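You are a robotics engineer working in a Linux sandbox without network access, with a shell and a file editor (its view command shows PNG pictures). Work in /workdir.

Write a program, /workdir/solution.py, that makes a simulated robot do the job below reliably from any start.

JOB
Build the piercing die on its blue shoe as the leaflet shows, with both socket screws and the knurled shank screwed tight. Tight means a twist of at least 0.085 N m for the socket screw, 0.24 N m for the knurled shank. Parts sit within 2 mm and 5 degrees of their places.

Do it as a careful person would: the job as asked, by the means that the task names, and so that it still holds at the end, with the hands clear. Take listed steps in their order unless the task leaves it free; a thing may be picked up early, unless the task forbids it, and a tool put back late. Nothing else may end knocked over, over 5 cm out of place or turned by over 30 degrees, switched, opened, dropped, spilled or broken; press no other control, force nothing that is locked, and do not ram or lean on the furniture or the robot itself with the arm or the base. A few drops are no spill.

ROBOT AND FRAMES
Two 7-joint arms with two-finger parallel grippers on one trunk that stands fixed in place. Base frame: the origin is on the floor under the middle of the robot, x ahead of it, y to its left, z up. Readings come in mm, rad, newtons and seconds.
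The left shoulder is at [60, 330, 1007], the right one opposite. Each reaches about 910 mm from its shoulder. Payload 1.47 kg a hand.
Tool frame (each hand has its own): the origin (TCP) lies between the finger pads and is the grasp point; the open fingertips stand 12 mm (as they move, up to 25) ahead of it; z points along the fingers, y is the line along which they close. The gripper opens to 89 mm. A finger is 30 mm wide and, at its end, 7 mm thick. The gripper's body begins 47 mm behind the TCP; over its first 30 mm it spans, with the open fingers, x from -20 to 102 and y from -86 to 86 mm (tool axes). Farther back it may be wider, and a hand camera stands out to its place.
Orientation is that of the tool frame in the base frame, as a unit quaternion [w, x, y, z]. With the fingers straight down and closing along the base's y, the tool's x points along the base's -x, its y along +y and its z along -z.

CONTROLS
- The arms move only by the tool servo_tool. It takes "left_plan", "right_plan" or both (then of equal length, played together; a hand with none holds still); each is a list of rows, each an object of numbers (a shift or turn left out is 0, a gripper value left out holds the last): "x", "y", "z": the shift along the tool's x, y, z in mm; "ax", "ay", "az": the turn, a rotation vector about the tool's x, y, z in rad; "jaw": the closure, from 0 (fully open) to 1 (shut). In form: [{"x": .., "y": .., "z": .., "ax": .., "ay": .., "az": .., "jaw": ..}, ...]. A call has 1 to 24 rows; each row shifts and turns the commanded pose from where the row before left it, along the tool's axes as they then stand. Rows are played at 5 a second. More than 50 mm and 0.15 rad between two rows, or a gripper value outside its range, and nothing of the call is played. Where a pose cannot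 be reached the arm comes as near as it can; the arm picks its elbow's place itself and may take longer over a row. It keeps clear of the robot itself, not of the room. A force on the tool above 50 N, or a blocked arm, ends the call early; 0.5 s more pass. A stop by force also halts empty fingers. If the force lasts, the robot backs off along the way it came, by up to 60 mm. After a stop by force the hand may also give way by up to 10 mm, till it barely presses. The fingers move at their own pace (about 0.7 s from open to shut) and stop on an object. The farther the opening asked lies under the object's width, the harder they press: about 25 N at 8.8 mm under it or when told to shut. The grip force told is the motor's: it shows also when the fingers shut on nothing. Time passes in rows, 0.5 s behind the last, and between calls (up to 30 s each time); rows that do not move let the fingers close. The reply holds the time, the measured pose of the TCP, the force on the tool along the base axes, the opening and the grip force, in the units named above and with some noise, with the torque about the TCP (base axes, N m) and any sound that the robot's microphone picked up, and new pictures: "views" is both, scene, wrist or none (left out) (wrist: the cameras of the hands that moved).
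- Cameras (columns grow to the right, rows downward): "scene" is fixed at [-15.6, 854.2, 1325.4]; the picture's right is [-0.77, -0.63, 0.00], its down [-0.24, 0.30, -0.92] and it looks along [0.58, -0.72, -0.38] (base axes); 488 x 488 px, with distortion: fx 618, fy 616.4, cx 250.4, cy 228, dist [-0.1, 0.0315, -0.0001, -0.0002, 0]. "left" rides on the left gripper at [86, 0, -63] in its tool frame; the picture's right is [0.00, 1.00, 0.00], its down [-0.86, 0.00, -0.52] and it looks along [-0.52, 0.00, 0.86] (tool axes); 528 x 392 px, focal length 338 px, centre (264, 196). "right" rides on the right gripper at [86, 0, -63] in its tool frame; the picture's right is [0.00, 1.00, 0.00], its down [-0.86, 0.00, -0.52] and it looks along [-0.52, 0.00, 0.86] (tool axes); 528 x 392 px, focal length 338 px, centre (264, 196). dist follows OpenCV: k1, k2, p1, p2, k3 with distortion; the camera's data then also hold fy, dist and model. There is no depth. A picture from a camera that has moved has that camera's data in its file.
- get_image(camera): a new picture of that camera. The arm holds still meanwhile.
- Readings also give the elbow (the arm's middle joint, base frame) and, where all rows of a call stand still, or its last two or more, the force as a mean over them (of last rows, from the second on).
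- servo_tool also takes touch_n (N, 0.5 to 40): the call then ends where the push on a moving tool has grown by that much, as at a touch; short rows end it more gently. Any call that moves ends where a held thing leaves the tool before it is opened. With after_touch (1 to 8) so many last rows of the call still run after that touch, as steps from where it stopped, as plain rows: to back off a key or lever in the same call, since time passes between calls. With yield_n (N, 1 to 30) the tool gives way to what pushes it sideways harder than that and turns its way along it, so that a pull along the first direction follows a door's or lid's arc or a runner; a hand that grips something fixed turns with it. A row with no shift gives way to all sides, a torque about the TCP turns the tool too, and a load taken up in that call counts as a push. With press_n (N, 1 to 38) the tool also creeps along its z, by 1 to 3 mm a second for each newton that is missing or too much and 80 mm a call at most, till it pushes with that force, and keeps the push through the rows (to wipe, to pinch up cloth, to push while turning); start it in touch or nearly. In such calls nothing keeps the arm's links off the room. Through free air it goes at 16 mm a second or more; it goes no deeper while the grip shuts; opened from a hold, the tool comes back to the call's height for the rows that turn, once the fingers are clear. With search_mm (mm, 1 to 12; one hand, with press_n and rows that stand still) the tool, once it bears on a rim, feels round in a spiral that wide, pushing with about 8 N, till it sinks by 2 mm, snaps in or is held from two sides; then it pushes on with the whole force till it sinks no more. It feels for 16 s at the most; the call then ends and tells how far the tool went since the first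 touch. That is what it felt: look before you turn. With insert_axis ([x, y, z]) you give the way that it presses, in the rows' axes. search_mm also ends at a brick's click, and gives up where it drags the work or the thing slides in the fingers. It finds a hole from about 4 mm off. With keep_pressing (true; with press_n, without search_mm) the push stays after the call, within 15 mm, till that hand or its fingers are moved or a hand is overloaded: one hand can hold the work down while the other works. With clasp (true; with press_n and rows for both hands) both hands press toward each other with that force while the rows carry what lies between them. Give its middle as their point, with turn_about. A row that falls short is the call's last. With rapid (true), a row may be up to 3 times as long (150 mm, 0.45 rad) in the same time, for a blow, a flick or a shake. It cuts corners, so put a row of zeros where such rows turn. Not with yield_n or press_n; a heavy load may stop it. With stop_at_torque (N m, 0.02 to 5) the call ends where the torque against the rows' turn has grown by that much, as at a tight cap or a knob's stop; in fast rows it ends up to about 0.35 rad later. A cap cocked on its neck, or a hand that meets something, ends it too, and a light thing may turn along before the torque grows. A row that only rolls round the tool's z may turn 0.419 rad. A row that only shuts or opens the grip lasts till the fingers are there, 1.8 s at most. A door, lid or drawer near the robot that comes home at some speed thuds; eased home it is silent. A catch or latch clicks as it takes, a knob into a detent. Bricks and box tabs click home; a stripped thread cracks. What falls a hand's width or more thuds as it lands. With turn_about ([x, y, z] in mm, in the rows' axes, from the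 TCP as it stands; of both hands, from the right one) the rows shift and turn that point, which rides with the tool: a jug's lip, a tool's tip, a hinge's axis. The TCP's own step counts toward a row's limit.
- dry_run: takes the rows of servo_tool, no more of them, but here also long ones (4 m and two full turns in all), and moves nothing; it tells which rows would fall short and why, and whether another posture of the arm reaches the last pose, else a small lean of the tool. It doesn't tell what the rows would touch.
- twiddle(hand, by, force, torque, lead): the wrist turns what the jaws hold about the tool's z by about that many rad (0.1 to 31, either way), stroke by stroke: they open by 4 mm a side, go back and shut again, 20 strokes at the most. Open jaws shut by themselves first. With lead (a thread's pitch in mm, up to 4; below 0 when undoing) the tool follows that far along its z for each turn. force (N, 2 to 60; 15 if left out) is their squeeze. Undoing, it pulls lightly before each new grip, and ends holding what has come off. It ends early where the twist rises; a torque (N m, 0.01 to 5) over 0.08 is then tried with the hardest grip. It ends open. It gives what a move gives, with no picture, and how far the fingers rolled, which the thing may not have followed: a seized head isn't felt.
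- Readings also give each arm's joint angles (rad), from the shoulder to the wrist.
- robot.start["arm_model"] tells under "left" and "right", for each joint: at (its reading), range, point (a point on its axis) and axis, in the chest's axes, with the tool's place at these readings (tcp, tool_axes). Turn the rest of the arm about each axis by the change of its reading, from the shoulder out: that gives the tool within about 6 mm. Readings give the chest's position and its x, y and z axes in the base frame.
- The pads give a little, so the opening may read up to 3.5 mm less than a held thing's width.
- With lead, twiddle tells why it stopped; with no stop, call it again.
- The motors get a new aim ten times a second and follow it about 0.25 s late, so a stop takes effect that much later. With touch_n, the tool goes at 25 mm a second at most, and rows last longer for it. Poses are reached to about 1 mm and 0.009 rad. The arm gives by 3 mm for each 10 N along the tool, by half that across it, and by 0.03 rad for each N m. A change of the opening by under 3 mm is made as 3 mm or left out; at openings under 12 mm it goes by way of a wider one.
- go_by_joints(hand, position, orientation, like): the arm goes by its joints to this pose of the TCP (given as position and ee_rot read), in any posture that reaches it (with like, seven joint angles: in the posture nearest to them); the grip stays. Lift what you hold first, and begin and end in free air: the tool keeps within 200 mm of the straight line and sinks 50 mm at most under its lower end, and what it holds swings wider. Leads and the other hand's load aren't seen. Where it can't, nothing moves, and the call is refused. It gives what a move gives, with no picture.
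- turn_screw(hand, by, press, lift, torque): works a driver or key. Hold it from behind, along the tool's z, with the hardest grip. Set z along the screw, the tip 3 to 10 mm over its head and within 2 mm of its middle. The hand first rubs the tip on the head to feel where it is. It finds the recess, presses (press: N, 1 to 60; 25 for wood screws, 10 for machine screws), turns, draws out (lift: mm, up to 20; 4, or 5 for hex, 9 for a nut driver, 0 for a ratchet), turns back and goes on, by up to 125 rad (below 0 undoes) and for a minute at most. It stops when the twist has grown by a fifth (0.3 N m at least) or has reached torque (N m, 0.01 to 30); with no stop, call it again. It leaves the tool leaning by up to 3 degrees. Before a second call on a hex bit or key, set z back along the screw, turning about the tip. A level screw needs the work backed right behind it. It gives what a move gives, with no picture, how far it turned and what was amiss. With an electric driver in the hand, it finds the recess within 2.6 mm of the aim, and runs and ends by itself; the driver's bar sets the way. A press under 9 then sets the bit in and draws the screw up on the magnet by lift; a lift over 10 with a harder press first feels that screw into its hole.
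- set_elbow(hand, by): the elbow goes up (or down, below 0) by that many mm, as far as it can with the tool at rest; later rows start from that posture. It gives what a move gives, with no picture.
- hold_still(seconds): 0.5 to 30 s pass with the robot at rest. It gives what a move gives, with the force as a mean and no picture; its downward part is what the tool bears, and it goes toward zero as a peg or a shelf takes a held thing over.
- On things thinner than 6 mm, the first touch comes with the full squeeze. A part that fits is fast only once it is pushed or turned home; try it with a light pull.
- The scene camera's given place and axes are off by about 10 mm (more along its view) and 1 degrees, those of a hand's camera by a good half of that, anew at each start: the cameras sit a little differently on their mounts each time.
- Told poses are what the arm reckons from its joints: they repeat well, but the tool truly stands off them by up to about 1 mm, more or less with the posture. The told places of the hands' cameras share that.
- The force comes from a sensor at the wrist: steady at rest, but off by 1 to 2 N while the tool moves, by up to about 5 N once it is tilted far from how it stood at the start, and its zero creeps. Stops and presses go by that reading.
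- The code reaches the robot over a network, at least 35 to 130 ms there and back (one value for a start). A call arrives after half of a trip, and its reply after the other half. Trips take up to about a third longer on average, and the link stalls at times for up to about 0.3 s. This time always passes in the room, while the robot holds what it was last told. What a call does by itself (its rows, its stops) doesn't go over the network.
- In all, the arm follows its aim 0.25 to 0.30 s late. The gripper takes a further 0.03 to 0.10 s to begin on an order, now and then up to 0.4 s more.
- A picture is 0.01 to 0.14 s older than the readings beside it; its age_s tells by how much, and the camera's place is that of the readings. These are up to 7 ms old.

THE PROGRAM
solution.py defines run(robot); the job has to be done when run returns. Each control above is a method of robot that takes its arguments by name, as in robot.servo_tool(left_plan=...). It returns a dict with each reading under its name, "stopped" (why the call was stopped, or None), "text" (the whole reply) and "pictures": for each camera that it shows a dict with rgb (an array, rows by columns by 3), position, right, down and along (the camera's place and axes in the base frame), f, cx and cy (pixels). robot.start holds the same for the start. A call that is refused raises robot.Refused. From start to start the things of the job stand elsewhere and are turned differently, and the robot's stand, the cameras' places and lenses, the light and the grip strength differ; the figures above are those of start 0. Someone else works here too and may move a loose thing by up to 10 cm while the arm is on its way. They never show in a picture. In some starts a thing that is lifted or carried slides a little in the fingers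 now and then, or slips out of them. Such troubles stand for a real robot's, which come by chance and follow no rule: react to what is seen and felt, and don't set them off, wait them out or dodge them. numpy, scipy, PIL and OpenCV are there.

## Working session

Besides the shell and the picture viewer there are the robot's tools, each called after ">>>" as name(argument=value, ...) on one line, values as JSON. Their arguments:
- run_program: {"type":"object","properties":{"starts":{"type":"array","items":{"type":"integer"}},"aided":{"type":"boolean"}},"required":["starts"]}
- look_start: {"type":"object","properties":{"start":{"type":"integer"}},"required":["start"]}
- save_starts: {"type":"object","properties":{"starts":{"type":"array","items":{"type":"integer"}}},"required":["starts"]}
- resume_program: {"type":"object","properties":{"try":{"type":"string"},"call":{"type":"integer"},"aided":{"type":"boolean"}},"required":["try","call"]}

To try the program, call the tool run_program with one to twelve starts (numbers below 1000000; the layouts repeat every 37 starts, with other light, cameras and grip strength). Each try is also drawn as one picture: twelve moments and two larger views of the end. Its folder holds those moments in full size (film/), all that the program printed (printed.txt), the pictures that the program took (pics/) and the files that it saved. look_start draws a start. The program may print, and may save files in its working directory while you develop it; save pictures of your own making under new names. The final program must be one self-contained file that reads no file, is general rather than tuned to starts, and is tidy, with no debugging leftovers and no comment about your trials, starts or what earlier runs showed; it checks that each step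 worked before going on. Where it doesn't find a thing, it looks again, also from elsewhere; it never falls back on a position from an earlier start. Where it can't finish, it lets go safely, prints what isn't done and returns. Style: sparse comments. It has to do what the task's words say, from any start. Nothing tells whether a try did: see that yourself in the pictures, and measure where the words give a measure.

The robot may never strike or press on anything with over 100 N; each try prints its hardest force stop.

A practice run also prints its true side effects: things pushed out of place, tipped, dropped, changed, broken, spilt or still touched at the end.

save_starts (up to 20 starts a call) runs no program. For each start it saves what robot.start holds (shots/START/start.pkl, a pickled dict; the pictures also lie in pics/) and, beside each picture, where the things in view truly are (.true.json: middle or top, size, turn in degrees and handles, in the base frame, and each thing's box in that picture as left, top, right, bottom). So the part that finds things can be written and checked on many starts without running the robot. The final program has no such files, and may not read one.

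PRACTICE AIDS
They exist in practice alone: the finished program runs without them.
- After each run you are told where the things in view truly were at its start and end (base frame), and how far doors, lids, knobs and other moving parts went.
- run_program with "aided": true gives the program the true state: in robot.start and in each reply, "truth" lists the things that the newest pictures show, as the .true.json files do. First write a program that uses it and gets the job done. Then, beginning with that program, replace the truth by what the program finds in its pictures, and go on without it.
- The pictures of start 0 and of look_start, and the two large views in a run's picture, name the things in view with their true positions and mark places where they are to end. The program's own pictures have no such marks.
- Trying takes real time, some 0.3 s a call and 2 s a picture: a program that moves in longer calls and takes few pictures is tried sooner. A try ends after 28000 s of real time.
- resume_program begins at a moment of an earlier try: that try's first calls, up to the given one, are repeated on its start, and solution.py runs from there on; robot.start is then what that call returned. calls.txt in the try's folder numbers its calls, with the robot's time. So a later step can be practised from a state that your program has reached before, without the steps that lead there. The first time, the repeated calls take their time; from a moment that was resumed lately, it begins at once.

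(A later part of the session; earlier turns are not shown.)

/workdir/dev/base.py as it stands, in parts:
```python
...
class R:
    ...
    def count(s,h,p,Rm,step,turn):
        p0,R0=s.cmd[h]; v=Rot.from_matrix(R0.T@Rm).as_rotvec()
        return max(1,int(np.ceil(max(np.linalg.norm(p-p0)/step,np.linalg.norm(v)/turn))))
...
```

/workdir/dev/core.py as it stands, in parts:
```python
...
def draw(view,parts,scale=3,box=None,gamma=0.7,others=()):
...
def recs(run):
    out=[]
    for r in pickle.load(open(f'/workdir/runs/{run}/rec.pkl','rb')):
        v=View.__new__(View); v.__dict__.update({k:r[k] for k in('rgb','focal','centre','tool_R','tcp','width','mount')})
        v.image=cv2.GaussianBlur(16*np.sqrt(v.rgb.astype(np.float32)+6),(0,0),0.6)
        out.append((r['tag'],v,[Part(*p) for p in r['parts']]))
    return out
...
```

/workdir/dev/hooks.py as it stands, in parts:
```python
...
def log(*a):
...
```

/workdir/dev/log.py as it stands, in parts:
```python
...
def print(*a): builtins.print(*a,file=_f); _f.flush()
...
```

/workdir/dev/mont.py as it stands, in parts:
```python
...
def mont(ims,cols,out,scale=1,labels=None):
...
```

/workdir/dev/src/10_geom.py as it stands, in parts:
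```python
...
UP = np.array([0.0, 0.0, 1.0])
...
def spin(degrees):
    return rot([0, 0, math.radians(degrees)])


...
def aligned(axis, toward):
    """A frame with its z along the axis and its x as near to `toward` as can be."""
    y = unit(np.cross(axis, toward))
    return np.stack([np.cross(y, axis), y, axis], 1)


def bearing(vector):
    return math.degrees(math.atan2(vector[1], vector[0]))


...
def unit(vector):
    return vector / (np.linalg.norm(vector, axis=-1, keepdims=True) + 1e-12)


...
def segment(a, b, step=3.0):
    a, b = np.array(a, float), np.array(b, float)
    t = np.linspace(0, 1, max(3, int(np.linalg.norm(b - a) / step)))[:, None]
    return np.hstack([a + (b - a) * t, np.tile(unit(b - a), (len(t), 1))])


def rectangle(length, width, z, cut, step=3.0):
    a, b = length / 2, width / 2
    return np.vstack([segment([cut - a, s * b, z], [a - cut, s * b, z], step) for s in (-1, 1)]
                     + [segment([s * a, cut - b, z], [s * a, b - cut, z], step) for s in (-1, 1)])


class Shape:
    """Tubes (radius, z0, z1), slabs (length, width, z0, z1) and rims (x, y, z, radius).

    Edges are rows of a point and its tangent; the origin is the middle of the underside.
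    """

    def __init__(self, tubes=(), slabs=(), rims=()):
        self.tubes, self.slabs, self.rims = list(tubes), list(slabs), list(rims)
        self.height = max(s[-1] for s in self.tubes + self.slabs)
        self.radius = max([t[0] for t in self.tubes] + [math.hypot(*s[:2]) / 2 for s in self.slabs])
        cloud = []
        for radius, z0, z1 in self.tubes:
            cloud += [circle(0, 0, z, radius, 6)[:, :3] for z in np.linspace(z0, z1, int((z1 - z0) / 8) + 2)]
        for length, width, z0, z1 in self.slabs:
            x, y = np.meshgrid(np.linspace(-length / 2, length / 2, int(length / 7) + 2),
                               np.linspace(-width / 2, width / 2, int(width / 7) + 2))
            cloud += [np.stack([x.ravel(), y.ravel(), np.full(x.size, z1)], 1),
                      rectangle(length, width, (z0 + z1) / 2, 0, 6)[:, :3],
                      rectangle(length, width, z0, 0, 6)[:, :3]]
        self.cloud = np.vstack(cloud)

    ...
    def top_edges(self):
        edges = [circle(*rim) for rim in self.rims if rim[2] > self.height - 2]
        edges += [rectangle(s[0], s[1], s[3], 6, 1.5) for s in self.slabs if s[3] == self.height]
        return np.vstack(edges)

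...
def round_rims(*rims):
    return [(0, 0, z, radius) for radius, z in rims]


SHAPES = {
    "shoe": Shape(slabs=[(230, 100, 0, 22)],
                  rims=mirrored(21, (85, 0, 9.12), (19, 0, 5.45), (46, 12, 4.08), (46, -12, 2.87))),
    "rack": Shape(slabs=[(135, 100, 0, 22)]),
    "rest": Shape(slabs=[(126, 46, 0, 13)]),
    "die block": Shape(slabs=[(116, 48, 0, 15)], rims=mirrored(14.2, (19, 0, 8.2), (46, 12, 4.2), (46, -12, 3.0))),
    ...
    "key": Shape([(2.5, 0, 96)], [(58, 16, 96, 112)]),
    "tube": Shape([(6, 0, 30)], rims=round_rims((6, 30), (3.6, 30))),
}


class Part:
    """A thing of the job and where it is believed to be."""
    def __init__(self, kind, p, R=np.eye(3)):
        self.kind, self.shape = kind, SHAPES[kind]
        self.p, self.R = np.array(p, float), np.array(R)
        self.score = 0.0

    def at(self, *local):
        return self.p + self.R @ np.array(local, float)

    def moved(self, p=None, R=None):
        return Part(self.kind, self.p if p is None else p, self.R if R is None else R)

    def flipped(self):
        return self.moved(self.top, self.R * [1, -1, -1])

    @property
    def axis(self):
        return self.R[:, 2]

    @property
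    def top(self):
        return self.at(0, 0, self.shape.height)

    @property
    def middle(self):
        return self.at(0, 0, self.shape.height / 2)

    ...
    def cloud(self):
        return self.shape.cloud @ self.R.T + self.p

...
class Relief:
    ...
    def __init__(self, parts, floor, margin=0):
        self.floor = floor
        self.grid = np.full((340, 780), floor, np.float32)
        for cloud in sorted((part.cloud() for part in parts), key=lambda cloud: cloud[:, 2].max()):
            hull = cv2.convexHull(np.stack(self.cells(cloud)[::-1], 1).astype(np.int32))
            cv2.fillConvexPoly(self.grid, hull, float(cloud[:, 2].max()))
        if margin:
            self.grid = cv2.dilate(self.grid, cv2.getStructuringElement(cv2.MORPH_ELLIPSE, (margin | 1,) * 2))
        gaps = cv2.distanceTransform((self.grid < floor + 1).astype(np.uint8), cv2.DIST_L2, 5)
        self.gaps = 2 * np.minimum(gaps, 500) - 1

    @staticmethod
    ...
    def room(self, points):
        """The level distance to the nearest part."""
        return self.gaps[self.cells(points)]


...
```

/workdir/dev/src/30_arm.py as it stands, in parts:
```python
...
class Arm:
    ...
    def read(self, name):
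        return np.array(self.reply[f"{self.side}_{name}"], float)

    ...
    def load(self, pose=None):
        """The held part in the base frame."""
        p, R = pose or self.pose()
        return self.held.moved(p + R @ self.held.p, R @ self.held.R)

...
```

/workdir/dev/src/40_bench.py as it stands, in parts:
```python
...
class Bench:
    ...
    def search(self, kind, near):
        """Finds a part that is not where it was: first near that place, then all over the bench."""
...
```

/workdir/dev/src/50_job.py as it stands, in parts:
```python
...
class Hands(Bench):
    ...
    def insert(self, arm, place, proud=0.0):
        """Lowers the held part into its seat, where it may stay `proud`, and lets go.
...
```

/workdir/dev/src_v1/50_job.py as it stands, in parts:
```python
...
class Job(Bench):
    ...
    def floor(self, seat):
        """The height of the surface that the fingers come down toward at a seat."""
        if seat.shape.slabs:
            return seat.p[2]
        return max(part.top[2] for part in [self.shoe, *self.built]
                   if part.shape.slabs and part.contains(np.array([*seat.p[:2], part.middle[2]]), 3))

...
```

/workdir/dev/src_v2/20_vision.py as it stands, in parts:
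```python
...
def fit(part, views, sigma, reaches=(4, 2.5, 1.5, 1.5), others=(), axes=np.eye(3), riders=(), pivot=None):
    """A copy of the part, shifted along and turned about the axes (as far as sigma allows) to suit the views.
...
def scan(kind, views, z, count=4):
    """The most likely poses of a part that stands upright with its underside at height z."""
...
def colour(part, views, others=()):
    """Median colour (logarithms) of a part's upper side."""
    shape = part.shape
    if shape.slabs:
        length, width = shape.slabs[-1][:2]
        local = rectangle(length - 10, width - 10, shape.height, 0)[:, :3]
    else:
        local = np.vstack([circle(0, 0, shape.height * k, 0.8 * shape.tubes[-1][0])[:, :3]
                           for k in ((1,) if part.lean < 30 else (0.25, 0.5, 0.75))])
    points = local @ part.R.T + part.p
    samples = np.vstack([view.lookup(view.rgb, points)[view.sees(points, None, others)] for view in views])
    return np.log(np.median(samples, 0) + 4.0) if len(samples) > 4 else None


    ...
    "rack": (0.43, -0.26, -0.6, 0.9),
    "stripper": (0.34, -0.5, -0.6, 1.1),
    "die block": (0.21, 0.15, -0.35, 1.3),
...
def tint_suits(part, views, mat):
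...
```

View /workdir/pics/a.png

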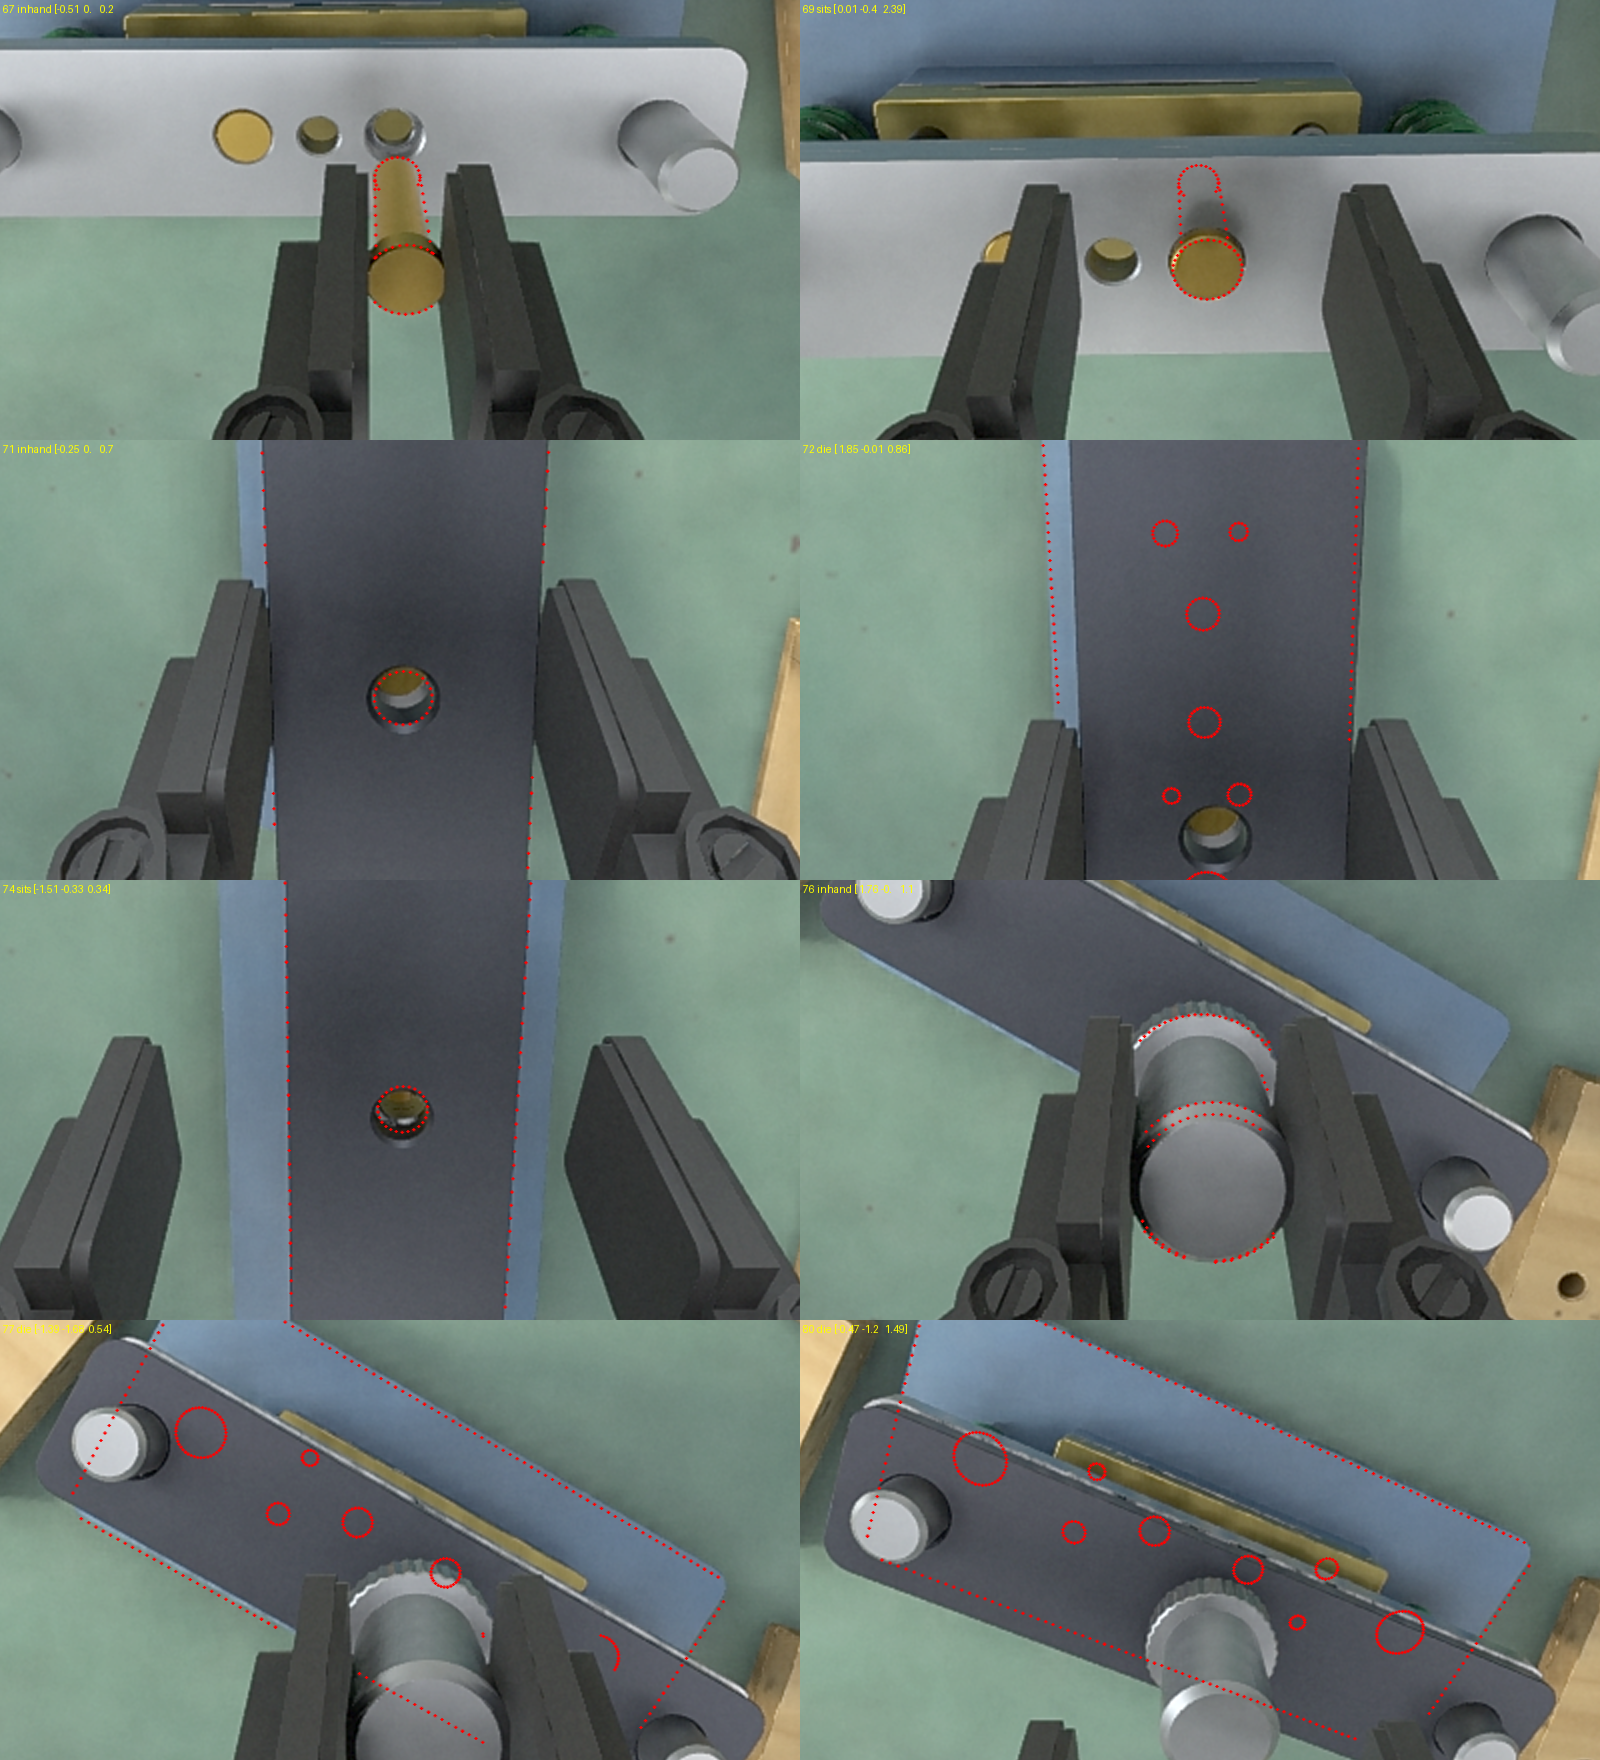

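```bash
cd /workdir; cat > /tmp/v.py <<'E'
import pickle,glob,numpy as np
for d in ('012_start0','012_start1','012_start5'):
    raw=pickle.load(open(f'/workdir/runs/{d}/rec.pkl','rb')); last=None; out=[]
    for i,r in enumerate(raw):
        t=r.get('truth') or []; t=t.get('things',[]) if isinstance(t,dict) else t
        e=[(round(x['centre'][1]),round(x['yaw']),x['foot_top_z'][1]) for x in t if 'screw' in x['name'] and x['centre'][1]>-150]
        if e and e!=last: out.append((i,e)); last=e
    print(d,out)
print([x for x in t if 'screw' in x['name']][:1], raw[-1]['truth'].keys() if isinstance(raw[-1]['truth'],dict) else '')
E
python3 /tmp/v.py; grep "stroke\|TORQ" runs/012_start5/log.txt | cut -c1-120; grep "stroke\|TORQ" runs/012_start0/log.txt | tail -13| cut -c1-120; for k in pressed wiggled; do grep -h "$k" runs/01[02]*/log.txt | cut -c12-70; done | head -40
```

```text
012_start0 [(33, [(-3, -90, 849.0)]), (35, [(-4, -93, 799.0)]), (37, [(-4, -93, 799.0), (-96, -90, 849.0)]), (39, [(-4, -93, 799.0), (-96, -90, 799.0)]), (41, [(-4, -96, 795.0), (-96, -90, 799.0)]), (42, [(-4, -74, 795.0), (-96, -91, 795.0)])]
012_start1 [(29, [(-4, -75, 849.0)]), (31, [(-4, -76, 799.0)]), (33, [(-4, -76, 799.0), (-96, -101, 850.0)]), (35, [(-4, -76, 799.0), (-96, -115, 799.0)]), (37, [(-4, -82, 795.0), (-96, -115, 799.0)]), (38, [(-4, -69, 795.0), (-96, -123, 795.0)])]
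012_start5 [(33, [(-5, -90, 849.0)]), (35, [(-4, -90, 799.0)]), (37, [(-4, -90, 799.0), (-97, -90, 849.0)]), (39, [(-4, -90, 799.0), (-96, -90, 799.0)]), (41, [(-4, -98, 795.0), (-96, -90, 799.0)]), (42, [(-4, -93, 795.0), (-96, -95, 795.0)]), (58, [(-4, -93, 795.0)])]
[{'name': 'socket screw', 'centre': [722.0, -4.0, 776.0], 'size': [10.0, 10.0, 38.0], 'yaw': -93.0, 'tilt': 0, 'foot_top_z': [757.0, 795.0]}] 
 146   354 strokes left 60.0 14 
 151   368 stroke 9.6 [-0.7  0.8  0.3] -60 T[[722,-4,780,149,0],[698,-96,780,-90,0]] 
 153   374 stroke 9.6 [0.9 2.3 2.6] -60 T[[722,-4,779,27,0],[698,-96,780,-90,0]] 
 155   381 stroke 9.6 [0.3 2.3 3.1] -60 T[[722,-4,779,-98,0],[698,-96,780,-90,0]] 
 157   387 stroke 9.6 [2.6 1.3 3.2] -60 T[[722,-4,779,138,0],[698,-96,780,-90,0]] 
 159   395 stroke 9.6 [0.  2.2 4.3] -60 T[[722,-4,778,16,0],[698,-96,780,-90,0]] 
 161   402 stroke 9.6 [0.7 2.6 4.2] -60 T[[722,-4,778,-105,0],[698,-96,780,-90,0]] 
 163   408 stroke 9.6 [0.4 1.3 5.8] -60 T[[722,-4,778,135,0],[698,-96,780,-90,0]] 
 165   415 stroke 9.6 [1.2 2.5 5.2] -60 T[[722,-4,777,12,0],[698,-96,780,-90,0]] 
 167   421 stroke 8.7 [-0.8  4.1  7.3] -60 T[[722,-4,777,-115,0],[698,-96,780,-90,0]] 
 169   427 stroke 8.4 [0.4 1.9 4.9] -60 T[[722,-4,777,124,0],[698,-96,780,-90,0]] 
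 171   434 stroke 8.4 [0.6 2.5 6.8] -60 T[[722,-4,776,4,0],[698,-96,780,-90,0]] 
 173   440 stroke 8.4 [ 3.1 -1.3  0.7] -40 T[[722,-4,776,-98,0],[698,-96,780,-90,0]] 
 175   446 stroke 8.7 [-0.3  0.6  2.3] 18 T[[722,-4,776,-98,0],[698,-96,780,-90,0]] 
 177   452 stroke 8.7 [-1.1 -0.7  1.5] 16 T[[722,-4,776,-98,0],[698,-96,780,-90,0]] 
 179   454 strokes right 90.0 10 
 184   470 stroke 9.6 [-1.2  0.3 -0.6] -90 T[[722,-4,776,-98,0],[698,-96,779,90,0]] 
 186   478 stroke 9.6 [-0.8 -0.1 -0.9] -90 T[[722,-4,776,-98,0],[698,-96,779,-89,0]] 
 188   485 stroke 9.6 [-1.6  0.4 -1.1] -90 T[[722,-4,776,-97,0],[698,-96,778,91,0]] 
 190   492 stroke 9.6 [-1.6 -0.1 -0.9] -90 T[[722,-4,776,-96,0],[698,-96,778,-91,0]] 
 192   500 stroke 9.6 [-1.4  0.3 -1. ] -90 T[[722,-4,776,-95,0],[698,-96,777,89,0]] 
 194   507 stroke 9.3 [-3.8  0.2  0.1] -90 T[[722,-4,776,-95,0],[698,-96,777,-93,0]] 
 196   515 stroke 8.7 [-2.2 -0.8  2.3] -90 T[[722,-4,776,-94,0],[698,-96,776,82,0]] 
 198   523 stroke 8.4 [ 0.9  1.1 -0.7] -85 T[[722,-4,776,-93,0],[698,-96,776,-94,0]] 
 200   528 stroke 8.7 [-0.2  0.5 -0.7] 89 T[[722,-4,776,-93,0],[698,-96,776,-95,0]] 
 202   531 stroke 8.7 [-0.8 -0.6  0.5] 89 T[[722,-4,776,-93,0],[698,-96,776,-95,0]] 
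 170   452 stroke 8.8 [-1.1  0.3  1.7] 18 T[[722,-4,776,-96,0],[698,-96,780,-90,0]] 
 172   457 stroke 8.8 [-1.  -0.8  0.7] 17 T[[722,-4,776,-96,0],[698,-96,780,-90,0]] 
 174   460 strokes right 90.0 10 
 179   476 stroke 9.5 [ 1.4 -0.9  1.8] -90 T[[722,-4,776,-96,0],[698,-96,779,92,0]] 
 181   484 stroke 9.5 [ 0.3 -0.8  2.7] -90 T[[722,-4,776,-95,0],[698,-96,779,-88,0]] 
 183   491 stroke 9.5 [-1.5 -0.8  3.6] -90 T[[722,-4,776,-94,0],[698,-96,778,92,0]] 
 185   498 stroke 9.5 [-3.3 -2.1  3.5] -90 T[[722,-4,776,-92,0],[698,-96,778,-89,0]] 
 187   507 stroke 9.5 [-1.4 -1.7  2.8] -90 T[[722,-4,776,-91,0],[698,-96,777,91,0]] 
 189   514 stroke 9.5 [-3.2 -3.   4.7] -90 T[[722,-4,776,-87,0],[698,-96,777,-90,0]] 
 191   521 stroke 9.2 [-4.7 -2.2  5.4] -90 T[[722,-4,776,-81,0],[698,-96,776,83,0]] 
 193   529 stroke 8.8 [1.7 0.4 0.7] -82 T[[722,-4,776,-74,0],[698,-96,776,-91,0]] 
 195   534 stroke 9.2 [ 0.2 -0.9  0.1] 87 T[[722,-4,776,-74,0],[698,-96,776,-90,0]] 
 197   537 stroke 9.2 [-1.3 -1.2  1. ] 89 T[[722,-4,776,-74,0],[698,-96,776,-91,0]] 
pressed [-3.25 -4.65  7.44] [-0.9  0.7  0.6] 
pressed [ 0.99 -0.09 -0.32] [-2.5  1.4  5.4] 
pressed [ 1.03  0.06 -0.93] [-1.  -0.3  3.9] 
pressed [-2.58  2.56  8.01] [-0.6 -1.3  2. ] 
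pressed [ 0.78  0.81 -1.03] [-2.2 -0.5  5.3] 
pressed [ 0.63 -0.24 -1.14] [-0.7 -0.9  5.9] 
pressed [ 1.15 -0.82 -0.26] [0.1 0.2 5.2] 
pressed [ 0.19  0.6  -0.9 ] [-1.5 -1.   5.4] 
pressed [ 1.22 -0.95 -0.57] [ 0.7 -0.6  5.7] 
pressed [ 0.81  0.51 -1.36] [0.  0.3 4.7] 
pressed [ 0.82  0.44 -1.68] [-0.3  0.   4.5] 
pressed [ 1.22  0.21 -0.81] [ 0.  -0.6  4.5] 
pressed [ 1.42 -0.02  0.19] [-0.6 -0.3 -0.4] 
pressed [ 0.61  0.33 -0.81] [-0.9  0.6  4.5] 
pressed [ 1.13  0.41 -0.89] [-1.9 -0.7  7.3] 
pressed [ 0.59  0.09 -1.07] [-0.8  1.4  2.8] 
pressed [ 0.91  0.53 -1.08] [-1.1  0.1  5.2] 
pressed [0.6  0.55 0.47] [-0.8 -0.8  5.8] 
pressed [ 1.41 -0.27  5.18] [ 0.2 -0.1  1.1] 
pressed [ 0.92 -0.78 -0.53] [-0.7 -0.7  5.5] 
pressed [ 0.55 -0.26 -1.58] [-0.6 -0.2  4.3] 
wiggled [-3.55 -3.65  1.14] [1.5 5.3 7.2] 
wiggled [-10.48  -4.44  -2.19] [-0.9 -0.8  1.5] 
wiggled [3.11 1.03 4.98] [-0.2 -1.8  8.5] 
```

```bash
cd /workdir/runs; ls | tr '\n' ' '; echo; grep -h -c "" 010*/log.txt | tr '\n' ' '; echo; grep "slipped\|left the tool" */log.txt | cut -c1-170; python3 - <<'E'
import glob,re,collections
sc=collections.defaultdict(list); sl=collections.defaultdict(list); lifts=collections.Counter()
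for f in sorted(glob.glob('/workdir/runs/0*/log.txt')):
    kind=None
    for l in open(f):
        m=re.search(r' seen ([a-z ]+) \[',l)
        if m: kind=m.group(1)
        if ' shut ' in l: lifts[kind]+=1
        m=re.search(r' sits \[(.*?)\] ([\d.]+)',l)
        if m: sc[kind].append(float(m.group(2)))
        m=re.search(r' inhand \[(.*?)\]',l)
        if m:
            z=float(m.group(1).split()[2])
            if abs(z)>2.6: sl[kind].append((f.split('/')[-2],z))
print(lifts)
for k in sc: print(k,sorted(sc[k])[:8],len(sc[k]))
print(dict(sl))
E
```

```text
003_start0 004_start0 005_start0 006_start0 006_start1 006_start11 006_start2 006_start21 006_start3 006_start4 006_start5 006_start6 006_start7 006_start8 006_start9 007_start13 007_start16 007_start19 007_start27 007_start28 007_start34 007_start5 007_start6 008_start0 008_start13 008_start16 008_start5 009_start0 009_start1 009_start2 009_start3 010_start0 010_start11 010_start12 010_start17 010_start2 010_start21 010_start29 010_start3 010_start4 010_start5 010_start7 010_start8 011_start0 011_start1 011_start2 011_start3 012_start0 012_start1 012_start4 012_start5 013_start0 013_start1 013_start2 013_start3 
87 31 185 164 211 179 109 31 222 206 355 31 
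009_start0/log.txt: 142   305   * servo_tool stopped in row 4 (left hand): the held thing left the tool; the commanded pose is now the measured one 
009_start1/log.txt:  94   207   * servo_tool stopped in row 5 (right hand): the held thing left the tool; the commanded pose is now the measured one 
010_start11/log.txt:  25    85 TROUBLE the dowel slipped out of the fingers 
010_start12/log.txt:  25    86 TROUBLE the dowel slipped out of the fingers 
010_start12/log.txt:  48   128 TROUBLE the dowel slipped out of the fingers 
010_start12/log.txt:  62   157 TROUBLE the die block slipped out of the fingers 
010_start12/log.txt:  87   212 TROUBLE the bush slipped out of the fingers 
010_start12/log.txt: 110   253 TROUBLE the bush slipped out of the fingers 
010_start12/log.txt: 138   333 TROUBLE the stripper slipped out of the fingers 
010_start17/log.txt: 187   463   * servo_tool stopped in row 4 (left hand): the held thing left the tool; the commanded pose is now the measured one 
010_start2/log.txt:  25    87 TROUBLE the dowel slipped out of the fingers 
010_start2/log.txt:  42   130   * servo_tool the left tool went since the first touch: [-1.0, 4.3, -10.0] | stopped in row 2 (left hand): the held thing left the tool; th
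010_start2/log.txt:  42   130 TROUBLE the dowel slipped out of the fingers 
010_start2/log.txt:  69   183 TROUBLE the dowel slipped out of the fingers 
010_start2/log.txt: 102   257 TROUBLE the die block slipped out of the fingers 
010_start2/log.txt: 134   322 TROUBLE the bush slipped out of the fingers 
010_start2/log.txt: 159   395 TROUBLE the stripper slipped out of the fingers 
010_start21/log.txt: 195   474   * servo_tool stopped in row 4 (left hand): the held thing left the tool; the commanded pose is now the measured one 
010_start3/log.txt:  25    88 TROUBLE the dowel slipped out of the fingers 
010_start5/log.txt:  69   214   * servo_tool stopped in row 5 (right hand): the held thing left the tool; the commanded pose is now the measured one 
010_start5/log.txt:  69   214 TROUBLE the die block slipped out of the fingers 
010_start7/log.txt:  25    87 TROUBLE the dowel slipped out of the fingers 
010_start7/log.txt:  35   107 TROUBLE the pillar slipped out of the fingers 
010_start7/log.txt:  54   140 TROUBLE the spring slipped out of the fingers 
010_start7/log.txt: 116   276 TROUBLE the die block slipped out of the fingers 
010_start7/log.txt: 131   308 TROUBLE the bush slipped out of the fingers 
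010_start7/log.txt: 156   355 TROUBLE the bush slipped out of the fingers 
010_start7/log.txt: 179   395 TROUBLE the stripper slipped out of the fingers 
010_start7/log.txt: 201   439 TROUBLE the screw slipped out of the fingers 
010_start7/log.txt: 211   457 TROUBLE the punch slipped out of the fingers 
010_start7/log.txt: 237   499 TROUBLE the punch slipped out of the fingers 
010_start8/log.txt:  25    88 TROUBLE the dowel slipped out of the fingers 
012_start1/log.txt: 159   392   * servo_tool stopped in row 10 (left hand): the held thing left the tool; the commanded pose is now the measured one 
012_start5/log.txt: 271   684   * servo_tool stopped in row 7 (left hand): the held thing left the tool; the commanded pose is now the measured one 
012_start5/log.txt: 271   684 TROUBLE the punch plate slipped out of the fingers 
Counter({'dowel': 42, 'bush': 33, 'die block': 21, 'screw': 21, 'stripper': 16, 'pillar': 11, 'spring': 10, 'punch': 5, 'punch plate': 2, 'backing plate': 1, 'shank': 1})
dowel [0.52, 0.53, 0.58, 0.6, 0.6, 0.6, 0.6, 0.6] 22
die block [0.8, 0.82, 0.84, 0.85, 0.91, 0.92, 0.93, 0.93] 11
bush [0.07, 0.18, 0.37, 0.47, 0.54, 0.57, 0.6, 0.61] 18
stripper [0.88, 0.89, 0.92, 0.92, 0.93, 0.93, 0.95, 0.99] 8
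screw [0.45, 0.63, 0.66, 0.68, 0.71, 0.72, 0.75, 0.76] 14
spring [0.37, 0.39, 0.41, 0.46, 0.48, 0.83, 0.86] 7
punch [0.67, 0.81, 0.83] 3
pillar [0.62, 0.64, 0.68, 0.7, 0.71, 0.76] 6
punch plate [0.73] 1
backing plate [0.9] 1
shank [0.52] 1
{'stripper': [('009_start3', 3.16)], 'dowel': [('010_start2', 7.99), ('010_start5', -2.63)], 'bush': [('010_start21', -4.18)], 'die block': [('012_start4', -6.39)]}
```

```bash
cd /workdir/dev; cp -r src src_v3; python3 - <<'E'
def sub(f, a, b, n=1):
    s=open(f).read(); assert s.count(a)==n, (f, a[:60], s.count(a)); open(f,'w').write(s.replace(a,b))
g='src/10_geom.py'
sub(g,'''def rectangle(length, width, z, cut, step=3.0):
    a, b = length / 2, width / 2
    return np.vstack([segment([cut - a, s * b, z], [a - cut, s * b, z], step) for s in (-1, 1)]
                     + [segment([s * a, cut - b, z], [s * a, b - cut, z], step) for s in (-1, 1)])
''','''def rectangle(length, width, z, cut, step=3.0, y=0.0):
    a, b = length / 2, width / 2
    cut = min(cut, b / 2)
    return np.vstack([segment([cut - a, y + s * b, z], [a - cut, y + s * b, z], step) for s in (-1, 1)]
                     + [segment([s * a, y + cut - b, z], [s * a, y + b - cut, z], step) for s in (-1, 1)])
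''')
sub(g,'''"""Tubes (radius, z0, z1), slabs (length, width, z0, z1) and rims (x, y, z, radius).''','''"""Tubes (radius, z0, z1), slabs (length, width, z0, z1 and maybe y) and rims (x, y, z, radius).''')
sub(g,'''        self.tubes, self.slabs, self.rims = list(tubes), list(slabs), list(rims)
        self.height = max(s[-1] for s in self.tubes + self.slabs)
''','''        self.tubes, self.slabs, self.rims = list(tubes), [(*slab, 0)[:5] for slab in slabs], list(rims)
        self.height = max([t[2] for t in self.tubes] + [s[3] for s in self.slabs])
''')
sub(g,'''        for length, width, z0, z1 in self.slabs:
            x, y = np.meshgrid(np.linspace(-length / 2, length / 2, int(length / 7) + 2),
                               np.linspace(-width / 2, width / 2, int(width / 7) + 2))
            cloud += [np.stack([x.ravel(), y.ravel(), np.full(x.size, z1)], 1),
                      rectangle(length, width, (z0 + z1) / 2, 0, 6)[:, :3],
                      rectangle(length, width, z0, 0, 6)[:, :3]]
''','''        for length, width, z0, z1, y0 in self.slabs:
            x, y = np.meshgrid(np.linspace(-length / 2, length / 2, int(length / 7) + 2),
                               np.linspace(-width / 2, width / 2, int(width / 7) + 2))
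            cloud += [np.stack([x.ravel(), y0 + y.ravel(), np.full(x.size, z1)], 1),
                      *(rectangle(length, width, z, 0, 6, y0)[:, :3] for z in (z0, (z0 + z1) / 2))]
''')
sub(g,'''        for length, width, z0, z1 in self.slabs:
            hit |= (abs(x) < length / 2 + grow) & (abs(y) < width / 2 + grow) & (z > z0 - grow) & (z < z1 + grow)
''','''        for length, width, z0, z1, y0 in self.slabs:
            hit |= (abs(x) < length / 2 + grow) & (abs(y - y0) < width / 2 + grow) & (z > z0 - grow) & (z < z1 + grow)
''')
sub(g,"rectangle(s[0], s[1], s[3], 6, 1.5) for s","rectangle(s[0], s[1], s[3], 6, 1.5, s[4]) for s")
sub(g,'''        for length, width, z0, z1 in self.slabs:
            low = rectangle(length, width, z0, 7, 6)
            outward = np.where(abs(low[:, 3:4]) > 0.5, [0, 1, 0], [1, 0, 0]) * np.sign(low[:, :3])
            facing = (unit(eye - low[:, :3]) * outward).sum(1) > 0.15
            edges += [rectangle(length, width, z1 - 0.5, 7), low[facing]]
''','''        for length, width, z0, z1, y0 in self.slabs:
            low = rectangle(length, width, z0, 7, 6, y0)
            outward = np.where(abs(low[:, 3:4]) > 0.5, [0, 1, 0], [1, 0, 0]) * np.sign(low[:, :3] - [0, y0, 0])
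            facing = (unit(eye - low[:, :3]) * outward).sum(1) > 0.15
            edges += [rectangle(length, width, z1 - 0.5, 7, 3, y0), low[facing]]
''')
sub(g,'''"rest": Shape(slabs=[(126, 46, 0, 13)]),''','''"rest": Shape(slabs=[(40, 136, 0, 4), (40, 12, 4, 13, -62), (40, 12, 4, 13, 62)]),''')
sub(g,'''    "tube": Shape([(6, 0, 30)], rims=round_rims((6, 30), (3.6, 30))),
}
''','''    "tube": Shape([(6, 0, 30)], rims=round_rims((6, 30), (3.6, 30))),
}
# How the axis of a part with a head or a collar rises when it lies on its side, in degrees.
SLOPES = {"screw": 4.8, "punch": 3.5, "shank": -6.3}
''')
sub(g,'''        self.score = 0.0

''','''        self.score = 0.0
        self.propped = False

''')
sub(g,'''        return self.moved(self.top, self.R * [1, -1, -1])

''','''        return self.moved(self.top, self.R * [1, -1, -1])

    def settled(self, floor):
        """The part as it would stand or lie on a level floor."""
        if self.shape.slabs or self.lean < 30:
            return self.moved([*self.middle[:2], floor], spin(self.yaw))
        axis = spin(bearing(self.axis)) @ unit(np.array([1, 0, math.tan(math.radians(SLOPES.get(self.kind, 0)))]))
        part = self.moved(self.middle - axis * self.shape.height / 2, aligned(axis, -UP))
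        part.p[2] += floor - part.cloud()[:, 2].min()
        return part

''')
sub(g,'''        gaps = cv2.distanceTransform((self.grid < floor + 1).astype(np.uint8), cv2.DIST_L2, 5)
        self.gaps = 2 * np.minimum(gaps, 500) - 1
''','''        bare = (self.grid < floor + 1).astype(np.uint8)
        outside, inside = (np.minimum(cv2.distanceTransform(mask, cv2.DIST_L2, 5), 500) for mask in (bare, 1 - bare))
        self.gaps = np.where(bare, 2 * outside - 1, 1 - 2 * inside)
''')
sub(g,'''"""The level distance to the nearest part."""''','''"""The level distance to the nearest part; below zero within one."""''')
v='src/20_vision.py'
sub(v,'''        length, width = shape.slabs[-1][:2]
        local = rectangle(length - 10, width - 10, shape.height, 0)[:, :3]
''','''        length, width, _, top, _ = shape.slabs[0]
        local = rectangle(length - 10, width - 10, top, 0)[:, :3]
''')
sub(v,'''    "stripper": (0.34''','''    "rest": (0.43, -0.26, -0.6, 0.9),
    "stripper": (0.34''')
E
cat > /tmp/v.py <<'E'
import sys; sys.path.insert(0,'/workdir/dev')
from core import *
ims=[]
for run,c,yaw,idx in (('012_start1',[879,-156,740],-94,(53,51)),('012_start0',[831,-178,740],-83,(15,13)),('012_start5',[817,-126,740],-97,(13,2))):
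    R=recs(run); views=[R[i][1] for i in idx]
    import pickle; mat=pickle.load(open(f'/workdir/runs/{run}/rec.pkl','rb'))[5]['mat']
    for th in (3,4,5):
        SHAPES['rest']=Shape(slabs=[(40,136,0,th),(40,12,th,13,-62),(40,12,th,13,62)])
        p=fit(Part('rest',c,spin(yaw+90)),views,[3,3,1,0,0,.05]); print(run,th,p.p,round(p.yaw,1),round(p.score,2),tint_suits(p,views,mat))
    SHAPES['rest']=Shape(slabs=[(40,136,0,4),(40,12,4,13,-62),(40,12,4,13,62)])
    for v in views: print('  scan',[(g.p[:2],round(g.yaw),round(g.score,2)) for g in scan('rest',[v],740,3)])
    ims+=[draw(v,[p],2,(np.array(c,float),160,90)) for v in views]
mont(ims,2,'/workdir/pics/a.png',1)
E
python3 /tmp/v.py
```

```text
012_start1 3 [ 878.26 -156.07  741.44] -4.0 0.66 True
012_start1 4 [ 878.11 -156.34  740.82] -4.2 0.72 True
012_start1 5 [ 877.95 -156.65  740.03] -4.1 0.68 True
  scan [(array([748.02,  -2.88]), -87, np.float64(0.4)), (array([882.02, -36.88]), -6, np.float64(0.36)), (array([ 874.02, -158.88]), -180, np.float64(0.33))]
  scan [(array([ 877.09, -160.23]), -3, np.float64(0.48)), (array([ 905.09, -190.23]), -87, np.float64(0.47)), (array([881.09, -36.23]), -3, np.float64(0.43))]
012_start0 3 [ 831.95 -177.77  740.21] 6.8 0.66 True
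012_start0 4 [ 831.87 -177.78  739.4 ] 6.8 0.7 True
012_start0 5 [ 831.8  -177.55  738.56] 6.7 0.73 True
  scan [(array([817.74, -56.34]), -174, np.float64(0.43)), (array([ 833.74, -178.34]), -171, np.float64(0.38)), (array([ 697.74, -146.34]), -3, np.float64(0.36))]
  scan [(array([ 830.85, -179.52]), -174, np.float64(0.4)), (array([818.85, -55.52]), -174, np.float64(0.37)), (array([ 744.85, -147.52]), -177, np.float64(0.34))]
012_start5 3 [ 818.44 -126.08  740.01] -9.2 0.07 False
012_start5 4 [ 817.53 -126.02  739.99] -5.8 0.08 False
012_start5 5 [ 816.82 -126.16  740.  ] -5.2 0.08 False
  scan [(array([ 809.8, -213.3]), -9, np.float64(0.4)), (array([829.8, -91.3]), -9, np.float64(0.38)), (array([ 769.8, -215.3]), -99, np.float64(0.3))]
  scan [(array([ 709.38, -272.44]), -96, np.float64(0.39)), (array([ 767.38, -212.44]), -93, np.float64(0.3)), (array([ 761.38, -274.44]), -93, np.float64(0.3))]
```

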